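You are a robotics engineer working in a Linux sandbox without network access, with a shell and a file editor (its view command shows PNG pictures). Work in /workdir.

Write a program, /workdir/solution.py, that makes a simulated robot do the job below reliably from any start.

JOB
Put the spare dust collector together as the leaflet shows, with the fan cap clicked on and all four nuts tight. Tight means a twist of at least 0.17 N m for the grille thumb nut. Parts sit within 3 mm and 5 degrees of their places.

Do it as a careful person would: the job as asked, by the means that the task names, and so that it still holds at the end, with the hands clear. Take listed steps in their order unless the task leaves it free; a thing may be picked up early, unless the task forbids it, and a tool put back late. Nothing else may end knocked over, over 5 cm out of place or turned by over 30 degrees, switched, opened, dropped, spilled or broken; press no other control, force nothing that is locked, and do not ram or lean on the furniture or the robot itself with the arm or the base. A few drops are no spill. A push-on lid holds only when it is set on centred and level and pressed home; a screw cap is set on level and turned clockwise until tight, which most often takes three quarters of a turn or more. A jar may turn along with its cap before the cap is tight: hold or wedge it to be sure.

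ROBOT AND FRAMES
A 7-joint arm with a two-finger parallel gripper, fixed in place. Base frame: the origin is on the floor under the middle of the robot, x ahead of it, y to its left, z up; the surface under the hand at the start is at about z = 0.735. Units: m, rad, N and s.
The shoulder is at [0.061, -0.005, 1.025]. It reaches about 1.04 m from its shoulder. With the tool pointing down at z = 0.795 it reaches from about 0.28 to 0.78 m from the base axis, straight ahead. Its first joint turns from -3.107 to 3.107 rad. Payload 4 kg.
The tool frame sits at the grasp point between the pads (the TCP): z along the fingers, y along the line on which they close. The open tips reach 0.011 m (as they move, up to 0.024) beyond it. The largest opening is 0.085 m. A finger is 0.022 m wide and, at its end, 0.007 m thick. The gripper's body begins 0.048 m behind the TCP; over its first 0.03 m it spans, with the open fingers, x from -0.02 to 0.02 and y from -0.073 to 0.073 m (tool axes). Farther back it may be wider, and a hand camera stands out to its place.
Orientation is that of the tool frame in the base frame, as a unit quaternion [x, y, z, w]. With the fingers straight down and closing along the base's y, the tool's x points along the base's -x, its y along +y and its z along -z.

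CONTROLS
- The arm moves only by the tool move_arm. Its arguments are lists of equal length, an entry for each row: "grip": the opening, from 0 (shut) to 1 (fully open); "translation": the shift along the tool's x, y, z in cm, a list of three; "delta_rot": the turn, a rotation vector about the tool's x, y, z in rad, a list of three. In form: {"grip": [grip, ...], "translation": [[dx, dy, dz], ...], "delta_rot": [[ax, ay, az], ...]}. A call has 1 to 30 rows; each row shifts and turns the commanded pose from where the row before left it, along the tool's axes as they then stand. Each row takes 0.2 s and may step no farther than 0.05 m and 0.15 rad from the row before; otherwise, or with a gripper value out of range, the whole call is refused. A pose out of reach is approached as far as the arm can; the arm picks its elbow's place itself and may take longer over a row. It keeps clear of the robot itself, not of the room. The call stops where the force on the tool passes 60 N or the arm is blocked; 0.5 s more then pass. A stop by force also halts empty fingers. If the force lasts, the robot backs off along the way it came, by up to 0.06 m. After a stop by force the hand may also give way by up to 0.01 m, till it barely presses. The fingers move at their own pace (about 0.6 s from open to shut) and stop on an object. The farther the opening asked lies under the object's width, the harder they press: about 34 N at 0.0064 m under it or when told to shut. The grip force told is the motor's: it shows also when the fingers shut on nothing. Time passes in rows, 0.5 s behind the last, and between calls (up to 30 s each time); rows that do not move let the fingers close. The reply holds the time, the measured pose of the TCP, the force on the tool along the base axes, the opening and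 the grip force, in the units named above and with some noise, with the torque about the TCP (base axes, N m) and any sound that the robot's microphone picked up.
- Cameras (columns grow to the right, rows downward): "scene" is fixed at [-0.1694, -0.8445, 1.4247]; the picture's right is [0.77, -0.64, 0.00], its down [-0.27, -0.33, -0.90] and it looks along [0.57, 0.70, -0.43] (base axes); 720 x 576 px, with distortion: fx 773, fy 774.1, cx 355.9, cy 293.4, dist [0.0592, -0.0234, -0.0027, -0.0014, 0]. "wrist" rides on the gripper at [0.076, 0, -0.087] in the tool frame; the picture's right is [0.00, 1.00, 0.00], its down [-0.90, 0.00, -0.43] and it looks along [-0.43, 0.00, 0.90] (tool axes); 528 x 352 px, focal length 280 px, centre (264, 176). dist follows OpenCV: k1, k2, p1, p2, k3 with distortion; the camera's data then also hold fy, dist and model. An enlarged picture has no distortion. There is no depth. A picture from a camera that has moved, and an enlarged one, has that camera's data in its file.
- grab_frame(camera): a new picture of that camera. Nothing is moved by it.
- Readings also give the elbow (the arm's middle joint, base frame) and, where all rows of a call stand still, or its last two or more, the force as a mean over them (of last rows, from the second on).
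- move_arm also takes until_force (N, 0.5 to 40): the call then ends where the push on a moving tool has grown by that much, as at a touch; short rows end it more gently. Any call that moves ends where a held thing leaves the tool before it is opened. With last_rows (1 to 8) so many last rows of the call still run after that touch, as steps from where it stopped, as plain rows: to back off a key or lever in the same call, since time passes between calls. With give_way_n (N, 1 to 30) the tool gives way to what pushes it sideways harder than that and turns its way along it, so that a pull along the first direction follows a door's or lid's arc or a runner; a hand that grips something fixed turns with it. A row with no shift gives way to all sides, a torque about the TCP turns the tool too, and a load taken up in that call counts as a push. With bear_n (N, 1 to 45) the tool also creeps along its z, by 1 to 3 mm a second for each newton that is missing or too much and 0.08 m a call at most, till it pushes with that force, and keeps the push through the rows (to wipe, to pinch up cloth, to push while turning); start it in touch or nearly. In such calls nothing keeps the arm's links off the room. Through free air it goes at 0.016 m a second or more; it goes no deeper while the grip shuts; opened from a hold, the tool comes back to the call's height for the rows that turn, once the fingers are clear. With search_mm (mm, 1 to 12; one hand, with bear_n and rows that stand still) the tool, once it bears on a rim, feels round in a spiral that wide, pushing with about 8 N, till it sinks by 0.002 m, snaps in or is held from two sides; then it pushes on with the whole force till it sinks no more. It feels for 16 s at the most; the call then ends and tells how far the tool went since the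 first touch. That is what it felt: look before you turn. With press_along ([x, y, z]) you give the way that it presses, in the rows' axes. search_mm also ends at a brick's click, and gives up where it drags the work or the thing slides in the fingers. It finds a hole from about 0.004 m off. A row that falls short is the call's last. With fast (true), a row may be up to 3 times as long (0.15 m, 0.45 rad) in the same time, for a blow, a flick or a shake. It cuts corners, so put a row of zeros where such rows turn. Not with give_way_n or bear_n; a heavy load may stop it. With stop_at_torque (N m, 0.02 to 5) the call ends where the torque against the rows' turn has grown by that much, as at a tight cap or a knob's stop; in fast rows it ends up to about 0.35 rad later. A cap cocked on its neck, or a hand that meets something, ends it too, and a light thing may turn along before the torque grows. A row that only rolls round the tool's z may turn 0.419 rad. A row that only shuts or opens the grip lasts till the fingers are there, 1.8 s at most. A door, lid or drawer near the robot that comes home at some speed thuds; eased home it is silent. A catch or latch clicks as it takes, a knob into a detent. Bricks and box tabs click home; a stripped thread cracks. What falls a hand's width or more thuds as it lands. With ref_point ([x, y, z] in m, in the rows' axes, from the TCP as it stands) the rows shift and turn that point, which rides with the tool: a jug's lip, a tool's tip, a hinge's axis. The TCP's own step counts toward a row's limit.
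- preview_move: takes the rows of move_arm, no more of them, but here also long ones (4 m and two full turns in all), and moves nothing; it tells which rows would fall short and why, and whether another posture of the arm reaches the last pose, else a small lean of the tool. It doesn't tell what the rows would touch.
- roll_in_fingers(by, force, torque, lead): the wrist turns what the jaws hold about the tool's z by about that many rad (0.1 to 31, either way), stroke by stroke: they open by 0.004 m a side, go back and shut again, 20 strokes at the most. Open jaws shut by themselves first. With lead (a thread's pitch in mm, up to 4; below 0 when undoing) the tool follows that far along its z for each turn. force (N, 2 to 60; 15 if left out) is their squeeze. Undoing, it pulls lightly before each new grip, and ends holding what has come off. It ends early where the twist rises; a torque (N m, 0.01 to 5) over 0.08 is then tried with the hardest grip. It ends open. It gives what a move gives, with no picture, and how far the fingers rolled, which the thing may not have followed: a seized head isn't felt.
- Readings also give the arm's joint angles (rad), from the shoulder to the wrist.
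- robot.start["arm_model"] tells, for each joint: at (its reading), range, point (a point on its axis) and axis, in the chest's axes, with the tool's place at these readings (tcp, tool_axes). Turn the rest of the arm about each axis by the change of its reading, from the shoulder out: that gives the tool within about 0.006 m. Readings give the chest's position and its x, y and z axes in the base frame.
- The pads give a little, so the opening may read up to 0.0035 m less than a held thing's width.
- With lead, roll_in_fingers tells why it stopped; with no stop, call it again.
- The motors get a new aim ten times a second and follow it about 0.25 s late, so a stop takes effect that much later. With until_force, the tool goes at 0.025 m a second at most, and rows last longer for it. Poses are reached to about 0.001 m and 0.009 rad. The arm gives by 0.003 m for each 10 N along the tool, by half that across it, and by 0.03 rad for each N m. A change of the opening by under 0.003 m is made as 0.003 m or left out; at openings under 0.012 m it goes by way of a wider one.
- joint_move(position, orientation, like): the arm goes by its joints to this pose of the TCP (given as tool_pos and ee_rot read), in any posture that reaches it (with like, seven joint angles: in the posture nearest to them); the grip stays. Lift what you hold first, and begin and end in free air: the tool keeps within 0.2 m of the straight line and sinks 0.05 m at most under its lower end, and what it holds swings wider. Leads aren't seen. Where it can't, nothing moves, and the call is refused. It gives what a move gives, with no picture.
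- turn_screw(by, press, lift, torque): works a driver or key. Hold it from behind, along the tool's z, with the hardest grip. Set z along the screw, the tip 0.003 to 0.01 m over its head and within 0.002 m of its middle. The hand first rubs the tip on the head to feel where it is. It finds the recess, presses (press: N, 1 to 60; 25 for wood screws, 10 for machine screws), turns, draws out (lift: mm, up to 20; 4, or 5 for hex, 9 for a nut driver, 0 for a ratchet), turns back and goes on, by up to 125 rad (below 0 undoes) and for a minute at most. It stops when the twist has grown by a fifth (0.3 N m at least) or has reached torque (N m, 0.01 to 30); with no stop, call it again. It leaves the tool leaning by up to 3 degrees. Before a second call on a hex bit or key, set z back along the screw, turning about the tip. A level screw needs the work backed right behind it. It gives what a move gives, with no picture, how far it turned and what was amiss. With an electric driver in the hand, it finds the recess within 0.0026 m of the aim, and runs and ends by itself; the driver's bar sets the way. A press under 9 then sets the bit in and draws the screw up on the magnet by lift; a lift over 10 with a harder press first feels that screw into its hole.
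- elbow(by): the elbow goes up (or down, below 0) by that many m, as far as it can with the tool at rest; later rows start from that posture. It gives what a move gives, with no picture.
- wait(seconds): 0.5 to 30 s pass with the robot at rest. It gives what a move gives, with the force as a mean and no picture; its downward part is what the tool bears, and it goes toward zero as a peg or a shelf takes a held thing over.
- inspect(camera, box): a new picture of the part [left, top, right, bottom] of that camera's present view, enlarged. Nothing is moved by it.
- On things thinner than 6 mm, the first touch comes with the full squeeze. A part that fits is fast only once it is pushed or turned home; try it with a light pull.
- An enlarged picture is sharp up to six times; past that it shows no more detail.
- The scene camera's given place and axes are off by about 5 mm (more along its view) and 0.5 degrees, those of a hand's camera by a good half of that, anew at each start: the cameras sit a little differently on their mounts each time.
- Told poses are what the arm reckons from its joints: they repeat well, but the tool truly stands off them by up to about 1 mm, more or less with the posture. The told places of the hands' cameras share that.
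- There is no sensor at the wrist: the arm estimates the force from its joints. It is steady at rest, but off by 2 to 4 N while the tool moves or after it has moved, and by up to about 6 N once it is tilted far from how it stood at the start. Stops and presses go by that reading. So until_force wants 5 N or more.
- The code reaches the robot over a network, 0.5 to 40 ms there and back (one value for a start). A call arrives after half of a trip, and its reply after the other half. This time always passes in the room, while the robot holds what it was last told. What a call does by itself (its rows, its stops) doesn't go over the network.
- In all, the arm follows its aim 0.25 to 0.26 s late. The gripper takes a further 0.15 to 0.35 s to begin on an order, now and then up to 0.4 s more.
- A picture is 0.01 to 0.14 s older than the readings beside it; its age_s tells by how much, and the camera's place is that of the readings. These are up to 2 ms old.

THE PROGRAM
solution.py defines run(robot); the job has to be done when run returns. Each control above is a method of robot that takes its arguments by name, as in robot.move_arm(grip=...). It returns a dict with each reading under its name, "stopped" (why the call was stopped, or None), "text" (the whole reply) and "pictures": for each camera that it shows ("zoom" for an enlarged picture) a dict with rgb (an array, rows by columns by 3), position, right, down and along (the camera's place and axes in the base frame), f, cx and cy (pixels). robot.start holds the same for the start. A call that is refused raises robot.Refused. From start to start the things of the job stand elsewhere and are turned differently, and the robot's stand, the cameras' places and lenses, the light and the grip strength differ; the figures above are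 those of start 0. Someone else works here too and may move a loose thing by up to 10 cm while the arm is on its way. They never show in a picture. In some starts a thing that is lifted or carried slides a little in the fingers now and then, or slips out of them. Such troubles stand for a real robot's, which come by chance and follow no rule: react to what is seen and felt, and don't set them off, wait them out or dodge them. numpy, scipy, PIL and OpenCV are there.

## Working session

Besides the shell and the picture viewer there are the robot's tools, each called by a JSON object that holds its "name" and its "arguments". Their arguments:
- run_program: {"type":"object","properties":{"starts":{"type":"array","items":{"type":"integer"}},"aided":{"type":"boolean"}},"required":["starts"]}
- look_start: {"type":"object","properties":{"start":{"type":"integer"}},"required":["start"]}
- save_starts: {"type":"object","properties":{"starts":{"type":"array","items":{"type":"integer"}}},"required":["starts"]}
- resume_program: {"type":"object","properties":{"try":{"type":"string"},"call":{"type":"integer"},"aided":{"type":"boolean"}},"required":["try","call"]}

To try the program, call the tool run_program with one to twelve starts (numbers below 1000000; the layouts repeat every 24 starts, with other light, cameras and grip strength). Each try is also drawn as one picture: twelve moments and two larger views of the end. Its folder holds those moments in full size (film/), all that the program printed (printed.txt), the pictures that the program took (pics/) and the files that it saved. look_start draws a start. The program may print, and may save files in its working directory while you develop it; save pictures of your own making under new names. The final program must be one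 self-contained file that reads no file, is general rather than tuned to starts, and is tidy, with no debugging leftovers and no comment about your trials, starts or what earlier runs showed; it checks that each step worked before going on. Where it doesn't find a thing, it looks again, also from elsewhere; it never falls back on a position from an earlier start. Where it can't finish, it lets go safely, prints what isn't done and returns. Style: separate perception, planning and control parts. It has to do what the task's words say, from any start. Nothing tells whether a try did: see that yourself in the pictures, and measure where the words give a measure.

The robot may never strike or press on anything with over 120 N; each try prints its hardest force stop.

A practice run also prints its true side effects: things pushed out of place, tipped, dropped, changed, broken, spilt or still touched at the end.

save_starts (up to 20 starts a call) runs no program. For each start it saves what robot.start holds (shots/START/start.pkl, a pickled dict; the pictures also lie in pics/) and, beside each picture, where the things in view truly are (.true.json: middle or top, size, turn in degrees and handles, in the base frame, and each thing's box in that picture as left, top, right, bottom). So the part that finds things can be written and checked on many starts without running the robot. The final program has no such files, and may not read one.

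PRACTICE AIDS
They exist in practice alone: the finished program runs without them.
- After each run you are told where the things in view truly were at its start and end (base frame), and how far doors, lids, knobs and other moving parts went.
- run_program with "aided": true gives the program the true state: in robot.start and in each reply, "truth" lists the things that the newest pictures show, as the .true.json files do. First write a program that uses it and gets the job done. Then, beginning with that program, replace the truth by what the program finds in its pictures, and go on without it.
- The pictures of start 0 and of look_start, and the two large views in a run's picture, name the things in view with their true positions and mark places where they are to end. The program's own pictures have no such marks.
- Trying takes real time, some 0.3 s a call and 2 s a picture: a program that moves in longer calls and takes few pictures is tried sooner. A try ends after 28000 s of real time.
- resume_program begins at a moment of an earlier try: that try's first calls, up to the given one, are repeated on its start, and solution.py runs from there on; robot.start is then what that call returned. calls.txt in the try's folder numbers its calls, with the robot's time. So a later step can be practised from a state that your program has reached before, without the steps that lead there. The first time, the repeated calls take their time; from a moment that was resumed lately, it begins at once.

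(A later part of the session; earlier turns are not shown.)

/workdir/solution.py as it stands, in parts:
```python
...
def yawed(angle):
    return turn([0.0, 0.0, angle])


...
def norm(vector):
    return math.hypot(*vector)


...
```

{"name": "run_program", "arguments": {"starts": [480,481,484,487,489,490,498,500,513,522,524,546]}}

```text
start 480: the program ran to its end; ended at 1274 s after 676 calls; force stops 0; side effects: none; picture: runs/052_start480/film.png
truly, at the start (base frame, m): dust collector housing middle [0.65, 0.175, 0.784], turned -173.0 degrees; fan motor middle [0.539, 0.423, 0.76], turned -89.0 degrees; fan wheel middle [0.656, 0.455, 0.747], turned -35.0 degrees; spacer sleeve middle [0.708, 0.003, 0.764], turned 108.0 degrees; spacer sleeve middle [0.727, -0.074, 0.764], turned 99.0 degrees; spacer sleeve middle [0.726, 0.304, 0.76], turned 115.0 degrees; spacer sleeve middle [0.614, -0.155, 0.764], turned 71.0 degrees; filter frame middle [0.681, 0.615, 0.75], turned -89.0 degrees; pleated filter middle [0.539, 0.615, 0.747], turned 1.0 degrees; pleated filter middle [0.519, -0.131, 0.747], turned -38.0 degrees; slotted grille middle [0.745, -0.202, 0.756], turned -169.0 degrees; wrist rest middle [0.751, 0.449, 0.751], turned -89.0 degrees; fan cap middle [0.502, 0.568, 0.744], turned 144.0 degrees; grille thumb nut middle [0.578, 0.016, 0.746], turned -92.0 degrees; grille thumb nut middle [0.597, -0.05, 0.746], turned 73.0 degrees; grille thumb nut middle [0.522, 0.017, 0.746], turned -92.0 degrees
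truly, at the end (base frame, m): dust collector housing middle [0.65, 0.174, 0.784], turned -172.0 degrees; filter frame middle [0.651, 0.175, 0.807], turned -172.0 degrees; pleated filter middle [0.616, 0.17, 0.809], turned 8.0 degrees; pleated filter middle [0.687, 0.18, 0.809], turned 8.0 degrees; slotted grille middle [0.651, 0.174, 0.828], turned -172.0 degrees; wrist rest middle [0.66, 0.113, 0.834], turned -172.0 degrees; grille thumb nut middle [0.582, 0.227, 0.829], turned -125.0 degrees; grille thumb nut middle [0.598, 0.106, 0.829], turned 52.0 degrees; grille thumb nut middle [0.703, 0.243, 0.829], turned -68.0 degrees; grille thumb nut middle [0.719, 0.122, 0.829], turned 23.0 degrees; grille parts tray middle [0.626, -0.118, 0.741], turned -92.0 degrees; dust collector leaflet middle [0.908, 0.132, 0.868], turned -88.0 degrees
Trying again, as the thumb nut is not where it was.
The dust collector is assembled.

start 481: the program ran to its end; ended at 1109 s after 623 calls; force stops 0; side effects: none; picture: runs/052_start481/film.png
truly, at the start (base frame, m): dust collector housing middle [0.555, 0.133, 0.784], turned 137.0 degrees; fan motor middle [0.444, 0.389, 0.757], turned 31.0 degrees; fan wheel middle [0.679, 0.379, 0.747], turned -90.0 degrees; spacer sleeve middle [0.718, 0.066, 0.76], turned 23.0 degrees; spacer sleeve middle [0.687, -0.14, 0.764], turned -46.0 degrees; spacer sleeve middle [0.736, 0.157, 0.76], turned 2.0 degrees; spacer sleeve middle [0.582, -0.232, 0.764], turned -132.0 degrees; filter frame middle [0.695, 0.548, 0.75], turned -90.0 degrees; pleated filter middle [0.553, 0.55, 0.747], turned 0.0 degrees; pleated filter middle [0.52, -0.274, 0.747], turned 0.0 degrees; slotted grille middle [0.695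, -0.248, 0.756], turned -90.0 degrees; wrist rest middle [0.763, 0.382, 0.751], turned -90.0 degrees; fan cap middle [0.443, 0.525, 0.74], turned -137.0 degrees; grille thumb nut middle [0.593, -0.058, 0.746], turned 127.0 degrees; grille thumb nut middle [0.741, -0.102, 0.746], turned 116.0 degrees; grille thumb nut middle [0.537, -0.048, 0.746], turned -90.0 degrees
truly, at the end (base frame, m): dust collector housing middle [0.553, 0.13, 0.784], turned 137.0 degrees; filter frame middle [0.553, 0.129, 0.807], turned -43.0 degrees; pleated filter middle [0.527, 0.154, 0.809], turned -43.0 degrees; pleated filter middle [0.579, 0.105, 0.809], turned 137.0 degrees; slotted grille middle [0.553, 0.129, 0.828], turned 136.0 degrees; wrist rest middle [0.51, 0.085, 0.834], turned 136.0 degrees; grille thumb nut middle [0.55, 0.216, 0.829], turned 160.0 degrees; grille thumb nut middle [0.555, 0.044, 0.829], turned 101.0 degrees; grille thumb nut middle [0.466, 0.128, 0.829], turned -138.0 degrees; grille thumb nut middle [0.639, 0.132, 0.829], turned 103.0 degrees; grille parts tray middle [0.645, -0.18, 0.741], turned -90.0 degrees; dust collector leaflet middle [0.91, 0.118, 0.868], turned -89.0 degrees
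The dust collector is assembled.

start 484: the program ran to its end; ended at 1506 s after 783 calls; force stops 0; side effects: none; picture: runs/052_start484/film.png
truly, at the start (base frame, m): dust collector housing middle [0.645, 0.245, 0.784], turned -16.0 degrees; fan motor middle [0.57, 0.499, 0.76], turned -43.0 degrees; fan wheel middle [0.679, 0.479, 0.748], turned -90.0 degrees; spacer sleeve middle [0.678, 0.077, 0.764], turned -42.0 degrees; spacer sleeve middle [0.59, -0.065, 0.764], turned -171.0 degrees; spacer sleeve middle [0.777, 0.141, 0.76], turned 46.0 degrees; spacer sleeve middle [0.584, -0.121, 0.764], turned 3.0 degrees; filter frame middle [0.58, 0.628, 0.75], turned -178.0 degrees; pleated filter middle [0.414, 0.58, 0.743], turned 162.0 degrees; pleated filter middle [0.564, -0.198, 0.747], turned 113.0 degrees; slotted grille middle [0.782, -0.172, 0.754], turned -120.0 degrees; wrist rest middle [0.763, 0.482, 0.751], turned -90.0 degrees; fan cap middle [0.4, 0.429, 0.74], turned -90.0 degrees; grille thumb nut middle [0.577, 0.078, 0.746], turned 171.0 degrees; grille thumb nut middle [0.667, -0.01, 0.746], turned 120.0 degrees; grille thumb nut middle [0.405, -0.139, 0.742], turned -92.0 degrees
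truly, at the end (base frame, m): dust collector housing middle [0.625, 0.227, 0.784], turned -16.0 degrees; filter frame middle [0.624, 0.227, 0.807], turned -16.0 degrees; pleated filter middle [0.659, 0.218, 0.809], turned 164.0 degrees; pleated filter middle [0.59, 0.237, 0.809], turned 164.0 degrees; slotted grille middle [0.625, 0.227, 0.828], turned -16.0 degrees; wrist rest middle [0.642, 0.287, 0.834], turned 163.0 degrees; grille thumb nut middle [0.666, 0.151, 0.829], turned -81.0 degrees; grille thumb nut middle [0.7, 0.268, 0.829], turned 133.0 degrees; grille thumb nut middle [0.583, 0.302, 0.829], turned -51.0 degrees; grille thumb nut middle [0.549, 0.185, 0.829], turned -136.0 degrees; grille parts tray middle [0.645, -0.08, 0.741], turned -90.0 degrees
Trying again, as the seat of the filter frame does not show.
The dust collector is assembled.

start 487: the program ran to its end; ended at 1155 s after 622 calls; force stops 0; side effects: none; picture: runs/052_start487/film.png
truly, at the start (base frame, m): dust collector housing middle [0.58, 0.161, 0.784], turned -89.0 degrees; fan motor middle [0.382, 0.378, 0.757], turned 1.0 degrees; fan wheel middle [0.679, 0.379, 0.747], turned -90.0 degrees; spacer sleeve middle [0.597, 0.032, 0.76], turned 43.0 degrees; spacer sleeve middle [0.592, -0.152, 0.764], turned -141.0 degrees; spacer sleeve middle [0.728, 0.184, 0.76], turned -47.0 degrees; spacer sleeve middle [0.691, -0.16, 0.764], turned 173.0 degrees; filter frame middle [0.695, 0.548, 0.75], turned -90.0 degrees; pleated filter middle [0.553, 0.55, 0.747], turned 0.0 degrees; pleated filter middle [0.522, -0.276, 0.747], turned -5.0 degrees; slotted grille middle [0.664, -0.271, 0.756], turned -95.0 degrees; wrist rest middle [0.763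, 0.382, 0.751], turned -90.0 degrees; fan cap middle [0.452, 0.343, 0.74], turned 64.0 degrees; grille thumb nut middle [0.507, 0.004, 0.742], turned 32.0 degrees; grille thumb nut middle [0.697, -0.11, 0.746], turned -180.0 degrees; grille thumb nut middle [0.548, -0.183, 0.746], turned -5.0 degrees
truly, at the end (base frame, m): dust collector housing middle [0.58, 0.161, 0.784], turned -88.0 degrees; filter frame middle [0.58, 0.162, 0.807], turned -88.0 degrees; pleated filter middle [0.582, 0.126, 0.809], turned -88.0 degrees; pleated filter middle [0.578, 0.198, 0.809], turned 92.0 degrees; slotted grille middle [0.58, 0.162, 0.828], turned -88.0 degrees; wrist rest middle [0.643, 0.164, 0.834], turned -87.0 degrees; grille thumb nut middle [0.521, 0.098, 0.829], turned 149.0 degrees; grille thumb nut middle [0.643, 0.102, 0.829], turned 180.0 degrees; grille thumb nut middle [0.639, 0.224, 0.829], turned -33.0 degrees; grille thumb nut middle [0.517, 0.22, 0.829], turned -88.0 degrees; grille parts tray middle [0.62, -0.199, 0.741], turned -95.0 degrees; dust collector leaflet middle [0.91, 0.177, 0.868], turned -90.0 degrees
The dust collector is assembled.

start 489: the program ran to its end; ended at 1242 s after 663 calls; force stops 0; side effects: none; picture: runs/052_start489/film.png
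truly, at the start (base frame, m): dust collector housing middle [0.711, 0.004, 0.784], turned 139.0 degrees; fan motor middle [0.6, 0.208, 0.76], turned -90.0 degrees; fan wheel middle [0.729, 0.229, 0.747], turned -90.0 degrees; spacer sleeve middle [0.681, -0.185, 0.764], turned -142.0 degrees; spacer sleeve middle [0.733, -0.277, 0.764], turned 173.0 degrees; spacer sleeve middle [0.81, -0.177, 0.764], turned 176.0 degrees; spacer sleeve middle [0.651, -0.25, 0.764], turned -115.0 degrees; filter frame middle [0.726, 0.393, 0.75], turned 72.0 degrees; pleated filter middle [0.448, 0.227, 0.743], turned -172.0 degrees; pleated filter middle [0.603, -0.415, 0.747], turned 0.0 degrees; slotted grille middle [0.791, -0.435, 0.756], turned -47.0 degrees; wrist rest middle [0.813, 0.232, 0.751], turned -90.0 degrees; fan cap middle [0.577, 0.398, 0.744], turned -97.0 degrees; grille thumb nut middle [0.642, -0.31, 0.746], turned -144.0 degrees; grille thumb nut middle [0.689, -0.28, 0.746], turned 161.0 degrees; grille thumb nut middle [0.617, -0.172, 0.746], turned -110.0 degrees
truly, at the end (base frame, m): dust collector housing middle [0.669, -0.001, 0.784], turned 141.0 degrees; filter frame middle [0.669, -0.001, 0.807], turned 141.0 degrees; pleated filter middle [0.641, 0.021, 0.809], turned 141.0 degrees; pleated filter middle [0.697, -0.023, 0.809], turned 141.0 degrees; slotted grille middle [0.669, -0.001, 0.828], turned 141.0 degrees; wrist rest middle [0.63, -0.049, 0.834], turned 141.0 degrees; grille thumb nut middle [0.678, -0.087, 0.829], turned -121.0 degrees; grille thumb nut middle [0.583, -0.01, 0.829], turned 139.0 degrees; grille thumb nut middle [0.66, 0.085, 0.829], turned -14.0 degrees; grille thumb nut middle [0.755, 0.008, 0.829], turned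 112.0 degrees; grille parts tray middle [0.695, -0.33, 0.741], turned -90.0 degrees
Trying again, as the housing does not stand within reach.
The dust collector is assembled.

start 490: the program ran to its end; ended at 1362 s after 755 calls; force stops 0; side effects: none; picture: runs/052_start490/film.png
truly, at the start (base frame, m): dust collector housing middle [0.588, 0.104, 0.784], turned -42.0 degrees; fan motor middle [0.583, 0.424, 0.76], turned -92.0 degrees; fan wheel middle [0.717, 0.332, 0.748], turned -92.0 degrees; spacer sleeve middle [0.766, 0.069, 0.76], turned 163.0 degrees; spacer sleeve middle [0.738, -0.133, 0.764], turned 63.0 degrees; spacer sleeve middle [0.738, -0.001, 0.76], turned -39.0 degrees; spacer sleeve middle [0.666, -0.134, 0.764], turned -80.0 degrees; filter frame middle [0.738, 0.5, 0.75], turned -92.0 degrees; pleated filter middle [0.586, 0.546, 0.747], turned 147.0 degrees; pleated filter middle [0.603, -0.315, 0.747], turned 0.0 degrees; slotted grille middle [0.752, -0.254, 0.756], turned -97.0 degrees; wrist rest middle [0.8, 0.332, 0.751], turned -92.0 degrees; fan cap middle [0.516, 0.331, 0.74], turned 161.0 degrees; grille thumb nut middle [0.643, -0.098, 0.746], turned -90.0 degrees; grille thumb nut middle [0.629, -0.195, 0.746], turned -19.0 degrees; grille thumb nut middle [0.594, -0.074, 0.746], turned -22.0 degrees
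truly, at the end (base frame, m): dust collector housing middle [0.585, 0.104, 0.784], turned -41.0 degrees; filter frame middle [0.584, 0.104, 0.807], turned -41.0 degrees; pleated filter middle [0.612, 0.081, 0.809], turned 139.0 degrees; pleated filter middle [0.557, 0.128, 0.809], turned 139.0 degrees; slotted grille middle [0.584, 0.103, 0.828], turned -41.0 degrees; wrist rest middle [0.625, 0.15, 0.834], turned 138.0 degrees; grille thumb nut middle [0.671, 0.109, 0.829], turned -102.0 degrees; grille thumb nut middle [0.579, 0.19, 0.829], turned 17.0 degrees; grille thumb nut middle [0.59, 0.018, 0.829], turned 76.0 degrees; grille thumb nut middle [0.499, 0.098, 0.829], turned 76.0 degrees; fan parts tray middle [0.686, 0.434, 0.739], turned -92.0 degrees
Trying again, as the filter frame is not where it was.
The dust collector is assembled.

start 498: the program ran to its end; ended at 1343 s after 712 calls; force stops 0; side effects: none; picture: runs/052_start498/film.png
truly, at the start (base frame, m): dust collector housing middle [0.709, 0.129, 0.784], turned 164.0 degrees; fan motor middle [0.562, 0.399, 0.76], turned 112.0 degrees; fan wheel middle [0.682, 0.373, 0.748], turned 104.0 degrees; spacer sleeve middle [0.705, -0.02, 0.764], turned -174.0 degrees; spacer sleeve middle [0.673, -0.258, 0.764], turned 68.0 degrees; spacer sleeve middle [0.806, -0.024, 0.764], turned -142.0 degrees; spacer sleeve middle [0.577, 0.015, 0.76], turned -177.0 degrees; filter frame middle [0.716, 0.535, 0.75], turned -86.0 degrees; pleated filter middle [0.575, 0.528, 0.747], turned 4.0 degrees; pleated filter middle [0.591, -0.226, 0.747], turned 154.0 degrees; slotted grille middle [0.788, -0.219, 0.756], turned 87.0 degrees; wrist rest middle [0.795, 0.374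, 0.751], turned -86.0 degrees; fan cap middle [0.598, 0.449, 0.744], turned 97.0 degrees; grille thumb nut middle [0.643, -0.048, 0.746], turned -90.0 degrees; grille thumb nut middle [0.643, -0.106, 0.746], turned -90.0 degrees; grille thumb nut middle [0.57, -0.035, 0.746], turned -144.0 degrees
truly, at the end (base frame, m): dust collector housing middle [0.673, 0.113, 0.784], turned 178.0 degrees; filter frame middle [0.673, 0.113, 0.807], turned -2.0 degrees; pleated filter middle [0.638, 0.114, 0.809], turned -2.0 degrees; pleated filter middle [0.709, 0.112, 0.809], turned 178.0 degrees; slotted grille middle [0.674, 0.112, 0.828], turned 178.0 degrees; wrist rest middle [0.673, 0.05, 0.834], turned 179.0 degrees; grille thumb nut middle [0.735, 0.172, 0.829], turned -125.0 degrees; grille thumb nut middle [0.61, 0.053, 0.829], turned -64.0 degrees; grille thumb nut middle [0.613, 0.175, 0.829], turned -156.0 degrees; grille thumb nut middle [0.732, 0.05, 0.829], turned -96.0 degrees; grille parts tray middle [0.695, -0.18, 0.741], turned -90.0 degrees
Trying again, as the spacer sleeve has left the fingers.
The dust collector is assembled.

start 500: the program ran to its end; ended at 1273 s after 698 calls; force stops 0; side effects: none; picture: runs/052_start500/film.png
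truly, at the start (base frame, m): dust collector housing middle [0.621, 0.351, 0.784], turned -153.0 degrees; fan motor middle [0.542, 0.535, 0.76], turned -85.0 degrees; fan wheel middle [0.649, 0.58, 0.747], turned -49.0 degrees; spacer sleeve middle [0.766, 0.164, 0.764], turned -79.0 degrees; spacer sleeve middle [0.636, 0.129, 0.764], turned -1.0 degrees; spacer sleeve middle [0.671, 0.18, 0.764], turned -165.0 degrees; spacer sleeve middle [0.721, 0.061, 0.764], turned -41.0 degrees; filter frame middle [0.695, 0.748, 0.75], turned -90.0 degrees; pleated filter middle [0.425, 0.562, 0.743], turned 178.0 degrees; pleated filter middle [0.543, -0.085, 0.747], turned -162.0 degrees; slotted grille middle [0.741, -0.078, 0.756], turned 160.0 degrees; wrist rest middle [0.763, 0.582, 0.751], turned -90.0 degrees; fan cap middle [0.342, 0.531, 0.74], turned -94.0 degrees; grille thumb nut middle [0.605, 0.008, 0.746], turned -62.0 degrees; grille thumb nut middle [0.774, 0.118, 0.746], turned -80.0 degrees; grille thumb nut middle [0.537, 0.152, 0.746], turned -90.0 degrees
truly, at the end (base frame, m): dust collector housing middle [0.607, 0.317, 0.784], turned -151.0 degrees; filter frame middle [0.608, 0.317, 0.807], turned -151.0 degrees; pleated filter middle [0.576, 0.3, 0.809], turned -151.0 degrees; pleated filter middle [0.639, 0.334, 0.809], turned 29.0 degrees; slotted grille middle [0.608, 0.317, 0.828], turned -151.0 degrees; wrist rest middle [0.637, 0.263, 0.834], turned -151.0 degrees; grille thumb nut middle [0.631, 0.399, 0.829], turned -2.0 degrees; grille thumb nut middle [0.524, 0.341, 0.829], turned -36.0 degrees; grille thumb nut middle [0.583, 0.234, 0.829], turned -94.0 degrees; grille thumb nut middle [0.69, 0.292, 0.829], turned -36.0 degrees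; grille parts tray middle [0.645, 0.02, 0.741], turned -90.0 degrees
Trying again, as the housing does not stand within reach.
Trying again, as the wrist rest has left the fingers.
The dust collector is assembled.

start 513: the program ran to its end; ended at 1264 s after 675 calls; force stops 0; side effects: none; picture: runs/052_start513/film.png
truly, at the start (base frame, m): dust collector housing middle [0.711, 0.004, 0.784], turned 139.0 degrees; fan motor middle [0.6, 0.208, 0.76], turned -90.0 degrees; fan wheel middle [0.729, 0.229, 0.747], turned -90.0 degrees; spacer sleeve middle [0.681, -0.185, 0.764], turned -142.0 degrees; spacer sleeve middle [0.733, -0.277, 0.764], turned 173.0 degrees; spacer sleeve middle [0.81, -0.177, 0.764], turned 176.0 degrees; spacer sleeve middle [0.651, -0.25, 0.764], turned -115.0 degrees; filter frame middle [0.726, 0.393, 0.75], turned 72.0 degrees; pleated filter middle [0.448, 0.227, 0.743], turned -172.0 degrees; pleated filter middle [0.603, -0.415, 0.747], turned 0.0 degrees; slotted grille middle [0.791, -0.435, 0.756], turned -47.0 degrees; wrist rest middle [0.813, 0.232, 0.751], turned -90.0 degrees; fan cap middle [0.577, 0.398, 0.744], turned -97.0 degrees; grille thumb nut middle [0.642, -0.31, 0.746], turned -144.0 degrees; grille thumb nut middle [0.689, -0.28, 0.746], turned 161.0 degrees; grille thumb nut middle [0.617, -0.172, 0.746], turned -110.0 degrees
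truly, at the end (base frame, m): dust collector housing middle [0.669, -0.006, 0.784], turned 138.0 degrees; filter frame middle [0.669, -0.007, 0.807], turned 138.0 degrees; pleated filter middle [0.695, -0.031, 0.809], turned 138.0 degrees; pleated filter middle [0.642, 0.017, 0.809], turned 139.0 degrees; slotted grille middle [0.669, -0.007, 0.828], turned 138.0 degrees; wrist rest middle [0.628, -0.053, 0.834], turned 138.0 degrees; grille thumb nut middle [0.673, -0.093, 0.829], turned -135.0 degrees; grille thumb nut middle [0.582, -0.011, 0.829], turned 135.0 degrees; grille thumb nut middle [0.664, 0.08, 0.829], turned -17.0 degrees; grille thumb nut middle [0.755, -0.002, 0.829], turned 105.0 degrees; grille parts tray middle [0.695, -0.33, 0.741], turned -90.0 degrees
The dust collector is assembled.

start 522: the program ran to its end; ended at 1261 s after 666 calls; force stops 0; side effects: none; picture: runs/052_start522/film.png
truly, at the start (base frame, m): dust collector housing middle [0.709, 0.129, 0.784], turned 164.0 degrees; fan motor middle [0.562, 0.399, 0.76], turned 112.0 degrees; fan wheel middle [0.682, 0.373, 0.748], turned 104.0 degrees; spacer sleeve middle [0.705, -0.02, 0.764], turned -174.0 degrees; spacer sleeve middle [0.673, -0.258, 0.764], turned 68.0 degrees; spacer sleeve middle [0.806, -0.024, 0.764], turned -142.0 degrees; spacer sleeve middle [0.577, 0.015, 0.76], turned -177.0 degrees; filter frame middle [0.716, 0.535, 0.75], turned -86.0 degrees; pleated filter middle [0.575, 0.528, 0.747], turned 4.0 degrees; pleated filter middle [0.591, -0.226, 0.747], turned 154.0 degrees; slotted grille middle [0.788, -0.219, 0.756], turned 87.0 degrees; wrist rest middle [0.795, 0.374, 0.751], turned -86.0 degrees; fan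 cap middle [0.598, 0.449, 0.744], turned 97.0 degrees; grille thumb nut middle [0.643, -0.048, 0.746], turned -90.0 degrees; grille thumb nut middle [0.643, -0.106, 0.746], turned -90.0 degrees; grille thumb nut middle [0.57, -0.035, 0.746], turned -144.0 degrees
truly, at the end (base frame, m): dust collector housing middle [0.68, 0.102, 0.784], turned -175.0 degrees; filter frame middle [0.681, 0.102, 0.807], turned 5.0 degrees; pleated filter middle [0.645, 0.099, 0.809], turned 5.0 degrees; pleated filter middle [0.716, 0.105, 0.809], turned -175.0 degrees; slotted grille middle [0.681, 0.103, 0.828], turned -175.0 degrees; wrist rest middle [0.686, 0.04, 0.834], turned -175.0 degrees; grille thumb nut middle [0.736, 0.168, 0.829], turned 28.0 degrees; grille thumb nut middle [0.624, 0.037, 0.829], turned -96.0 degrees; grille thumb nut middle [0.614, 0.158, 0.829], turned -157.0 degrees; grille thumb nut middle [0.746, 0.046, 0.829], turned -125.0 degrees; grille parts tray middle [0.695, -0.18, 0.741], turned -90.0 degrees
Trying again, as the arm was stopped on its way (stopped in row 6: the held thing left the tool; the commanded pose is now the measured one).
The dust collector is assembled.

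start 524: the program ran to its end; ended at 1288 s after 691 calls; force stops 0; side effects: none; picture: runs/052_start524/film.png
truly, at the start (base frame, m): dust collector housing middle [0.621, 0.351, 0.784], turned -153.0 degrees; fan motor middle [0.542, 0.535, 0.76], turned -85.0 degrees; fan wheel middle [0.649, 0.58, 0.747], turned -49.0 degrees; spacer sleeve middle [0.766, 0.164, 0.764], turned -79.0 degrees; spacer sleeve middle [0.636, 0.129, 0.764], turned -1.0 degrees; spacer sleeve middle [0.671, 0.18, 0.764], turned -165.0 degrees; spacer sleeve middle [0.721, 0.061, 0.764], turned -41.0 degrees; filter frame middle [0.695, 0.748, 0.75], turned -90.0 degrees; pleated filter middle [0.425, 0.562, 0.743], turned 178.0 degrees; pleated filter middle [0.543, -0.085, 0.747], turned -162.0 degrees; slotted grille middle [0.741, -0.078, 0.756], turned 160.0 degrees; wrist rest middle [0.763, 0.582, 0.751], turned -90.0 degrees; fan cap middle [0.342, 0.531, 0.74], turned -94.0 degrees; grille thumb nut middle [0.605, 0.008, 0.746], turned -62.0 degrees; grille thumb nut middle [0.774, 0.118, 0.746], turned -80.0 degrees; grille thumb nut middle [0.537, 0.152, 0.746], turned -90.0 degrees
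truly, at the end (base frame, m): dust collector housing middle [0.601, 0.321, 0.784], turned -152.0 degrees; filter frame middle [0.601, 0.321, 0.807], turned -152.0 degrees; pleated filter middle [0.57, 0.304, 0.809], turned -152.0 degrees; pleated filter middle [0.633, 0.338, 0.809], turned 28.0 degrees; slotted grille middle [0.602, 0.321, 0.828], turned -152.0 degrees; wrist rest middle [0.631, 0.266, 0.834], turned 28.0 degrees; grille thumb nut middle [0.518, 0.346, 0.829], turned -9.0 degrees; grille thumb nut middle [0.626, 0.404, 0.829], turned -37.0 degrees; grille thumb nut middle [0.684, 0.296, 0.829], turned -103.0 degrees; grille thumb nut middle [0.576, 0.239, 0.829], turned -35.0 degrees; grille parts tray middle [0.645, 0.02, 0.741], turned -90.0 degrees
Trying again, as the wrist rest does not lie in its seat.
The dust collector is assembled.

start 546: the program ran to its end; ended at 1243 s after 700 calls; force stops 0; side effects: none; picture: runs/052_start546/film.png
truly, at the start (base frame, m): dust collector housing middle [0.709, 0.129, 0.784], turned 164.0 degrees; fan motor middle [0.562, 0.399, 0.76], turned 112.0 degrees; fan wheel middle [0.682, 0.373, 0.748], turned 104.0 degrees; spacer sleeve middle [0.705, -0.02, 0.764], turned -174.0 degrees; spacer sleeve middle [0.673, -0.258, 0.764], turned 68.0 degrees; spacer sleeve middle [0.806, -0.024, 0.764], turned -142.0 degrees; spacer sleeve middle [0.577, 0.015, 0.76], turned -177.0 degrees; filter frame middle [0.716, 0.535, 0.75], turned -86.0 degrees; pleated filter middle [0.575, 0.528, 0.747], turned 4.0 degrees; pleated filter middle [0.591, -0.226, 0.747], turned 154.0 degrees; slotted grille middle [0.788, -0.219, 0.756], turned 87.0 degrees; wrist rest middle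 [0.795, 0.374, 0.751], turned -86.0 degrees; fan cap middle [0.598, 0.449, 0.744], turned 97.0 degrees; grille thumb nut middle [0.643, -0.048, 0.746], turned -90.0 degrees; grille thumb nut middle [0.643, -0.106, 0.746], turned -90.0 degrees; grille thumb nut middle [0.57, -0.035, 0.746], turned -144.0 degrees
truly, at the end (base frame, m): dust collector housing middle [0.677, 0.109, 0.784], turned -174.0 degrees; filter frame middle [0.678, 0.109, 0.807], turned 6.0 degrees; pleated filter middle [0.643, 0.105, 0.809], turned 6.0 degrees; pleated filter middle [0.714, 0.113, 0.809], turned -174.0 degrees; slotted grille middle [0.678, 0.109, 0.828], turned -174.0 degrees; wrist rest middle [0.685, 0.048, 0.834], turned -174.0 degrees; grille thumb nut middle [0.732, 0.176, 0.829], turned -2.0 degrees; grille thumb nut middle [0.623, 0.043, 0.829], turned -95.0 degrees; grille thumb nut middle [0.611, 0.164, 0.829], turned -157.0 degrees; grille thumb nut middle [0.744, 0.055, 0.829], turned -128.0 degrees; grille parts tray middle [0.695, -0.18, 0.741], turned -90.0 degrees
The dust collector is assembled.
```

```bash
cd /workdir && cmp solution.py dev/final_052.py && cmp solution.py runs/052_start524/solution.py && echo "solution.py is the tested file"
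grep -n -E "open\(|pickle|truth|imwrite" solution.py; grep -n "print(" solution.py
python - <<'E'
import glob,numpy as np,cv2
ims=[]
for d in sorted(glob.glob('runs/052_start*')):
    im=cv2.imread(d+'/film.png')[600:1000,70:570].copy()
    cv2.putText(im,d[-3:],(6,24),0,0.8,(255,0,0),2); ims.append(im)
cv2.imwrite('view/ends052.png',np.vstack([np.hstack(ims[k:k+4]) for k in (0,4,8)]))
# true end poses as told by the run: housing, frame, filters, grille, rest, nuts
R={480:[(650,174,-172),(651,175,-172),(616,170,8),(687,180,8),(651,174,-172),(660,113,-172),(582,227),(598,106),(703,243),(719,122)],
481:[(553,130,137),(553,129,-43),(527,154,-43),(579,105,137),(553,129,136),(510,85,136),(550,216),(555,44),(466,128),(639,132)],
484:[(625,227,-16),(624,227,-16),(659,218,164),(590,237,164),(625,227,-16),(642,287,163),(666,151),(700,268),(583,302),(549,185)],
487:[(580,161,-88),(580,162,-88),(582,126,-88),(578,198,92),(580,162,-88),(643,164,-87),(521,98),(643,102),(639,224),(517,220)],
489:[(669,-1,141),(669,-1,141),(641,21,141),(697,-23,141),(669,-1,141),(630,-49,141),(678,-87),(583,-10),(660,85),(755,8)],
490:[(585,104,-41),(584,104,-41),(612,81,139),(557,128,139),(584,103,-41),(625,150,138),(671,109),(579,190),(590,18),(499,98)],
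498:[(673,113,178),(673,113,-2),(638,114,-2),(709,112,178),(674,112,178),(673,50,179),(735,172),(610,53),(613,175),(732,50)],
500:[(607,317,-151),(608,317,-151),(576,300,-151),(639,334,29),(608,317,-151),(637,263,-151),(631,399),(524,341),(583,234),(690,292)],
513:[(669,-6,138),(669,-7,138),(695,-31,138),(642,17,139),(669,-7,138),(628,-53,138),(673,-93),(582,-11),(664,80),(755,-2)],
522:[(680,102,-175),(681,102,5),(645,99,5),(716,105,-175),(681,103,-175),(686,40,-175),(736,168),(624,37),(614,158),(746,46)],
524:[(601,321,-152),(601,321,-152),(570,304,-152),(633,338,28),(602,321,-152),(631,266,28),(518,346),(626,404),(684,296),(576,239)],
546:[(677,109,-174),(678,109,6),(643,105,6),(714,113,-174),(678,109,-174),(685,48,-174),(732,176),(623,43),(611,164),(744,55)]}
import solution as s
seats=[[(0,0)],[(36,0),(-36,0)],[(36,0),(-36,0)],[(0,0)],[(0,62)]]+[list(s.STUDS)]*4
for n,(h,*ps) in R.items():
    M=s.yawed(np.radians(h[2]))[:2,:2].T
    e=max(min(np.linalg.norm(M@(np.array(p[:2])-h[:2])-q) for q in qs) for p,qs in zip(ps,seats))
    a=max(abs((p[2]-h[2]+90)%180-90) for p in ps[:5])
    print(n,'worst offset %.1f mm, worst turn %d deg, grille vs housing %d'%(e,a,ps[3][2]-h[2]))
E
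```

```text
solution.py is the tested file
2199:                print(f"Trying again, as {setback}.")
2456:            print(f"The hand could not be cleared: {setback}.")
2464:        print(f"Stopped: {failure}.")
2467:    print(f"Not done: {', '.join(left)}." if left else "The dust collector is assembled.")
480 worst offset 1.9 mm, worst turn 0 deg, grille vs housing 0
481 worst offset 1.3 mm, worst turn 1 deg, grille vs housing -1
484 worst offset 1.1 mm, worst turn 1 deg, grille vs housing 0
487 worst offset 1.3 mm, worst turn 1 deg, grille vs housing 0
489 worst offset 0.7 mm, worst turn 0 deg, grille vs housing 0
490 worst offset 1.4 mm, worst turn 1 deg, grille vs housing 0
498 worst offset 2.4 mm, worst turn 1 deg, grille vs housing 0
500 worst offset 1.2 mm, worst turn 0 deg, grille vs housing 0
513 worst offset 1.2 mm, worst turn 1 deg, grille vs housing 0
522 worst offset 1.4 mm, worst turn 0 deg, grille vs housing 0
524 worst offset 1.0 mm, worst turn 0 deg, grille vs housing 0
546 worst offset 1.8 mm, worst turn 0 deg, grille vs housing 0
```

View /workdir/view/ends052.png

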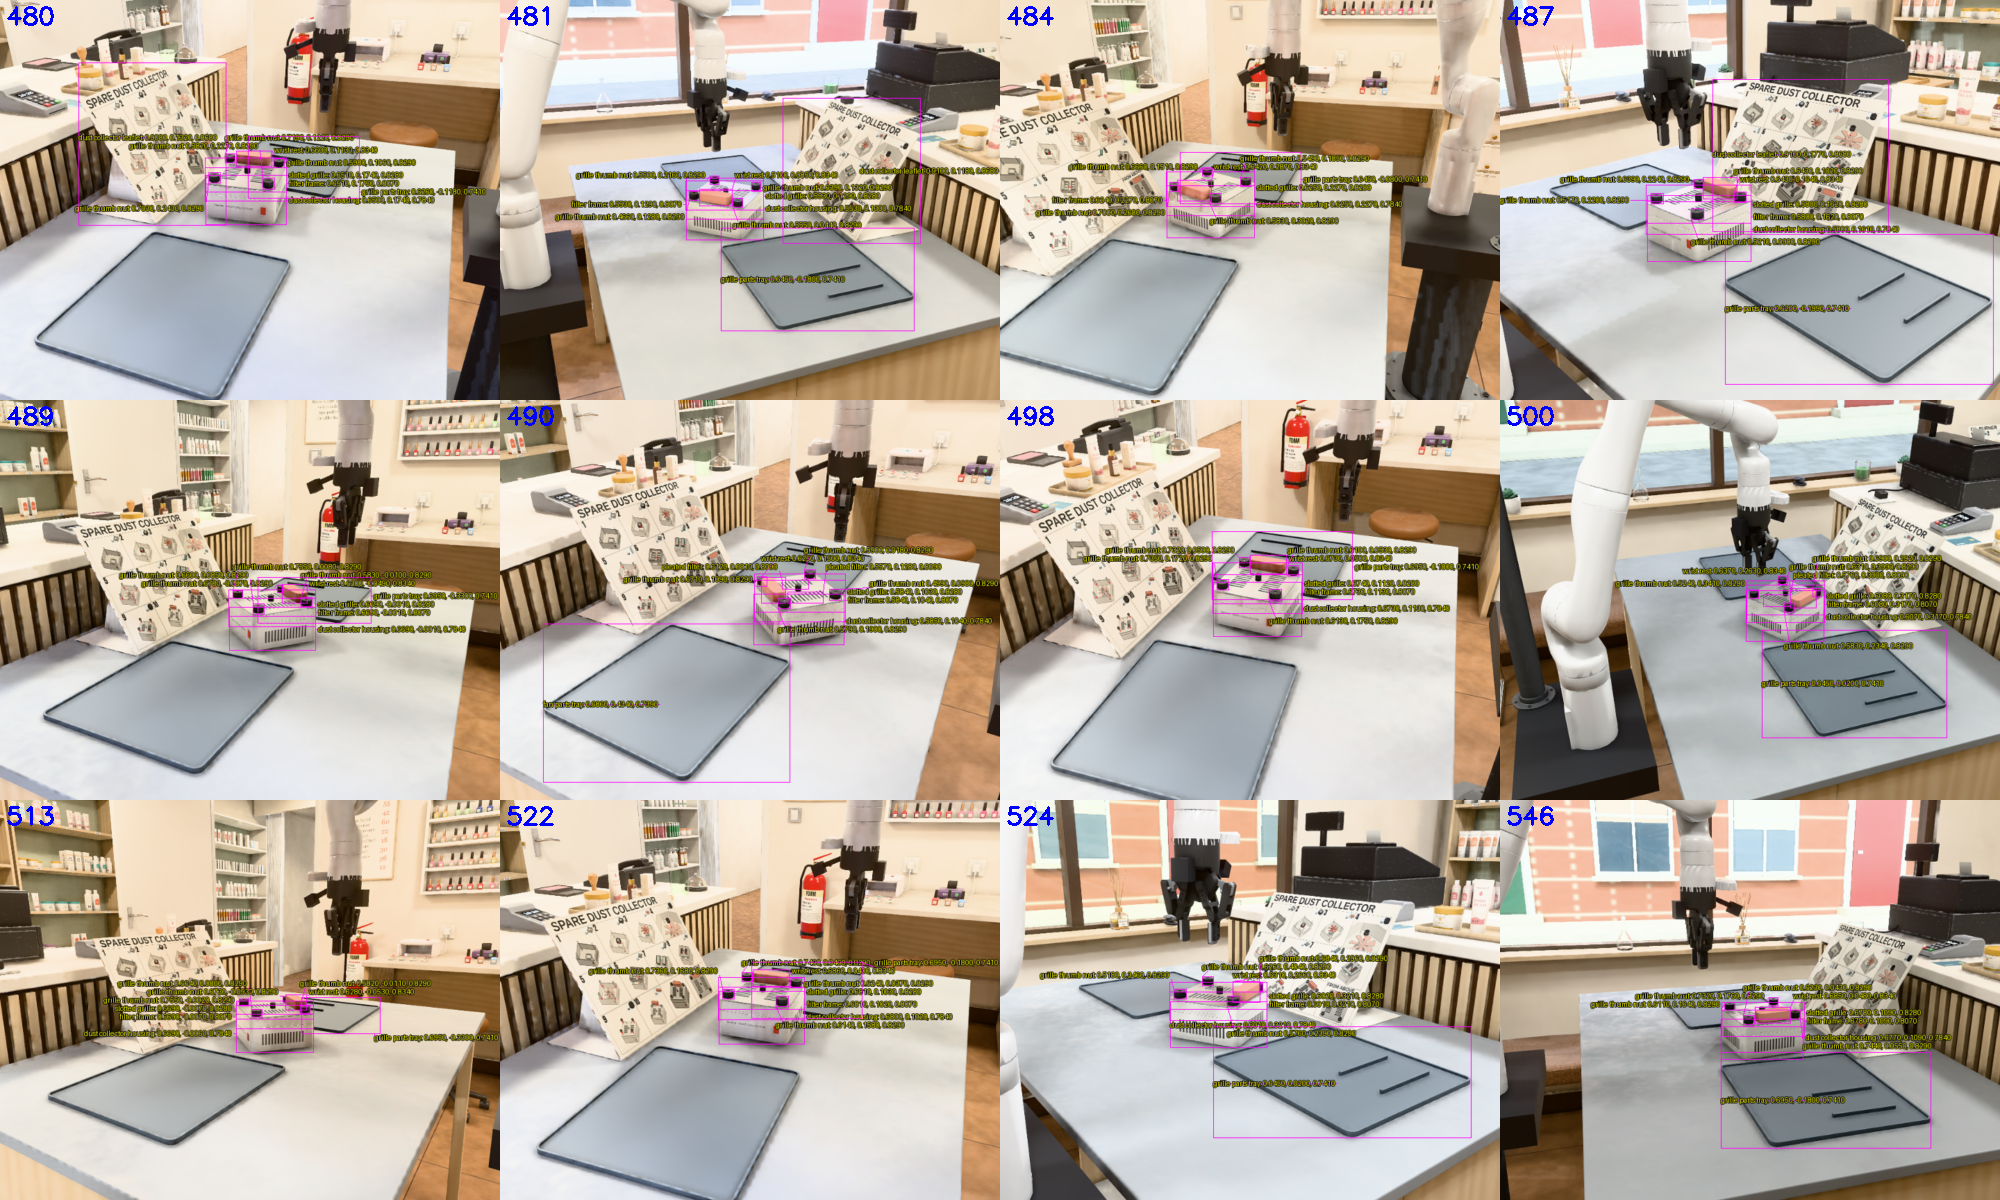

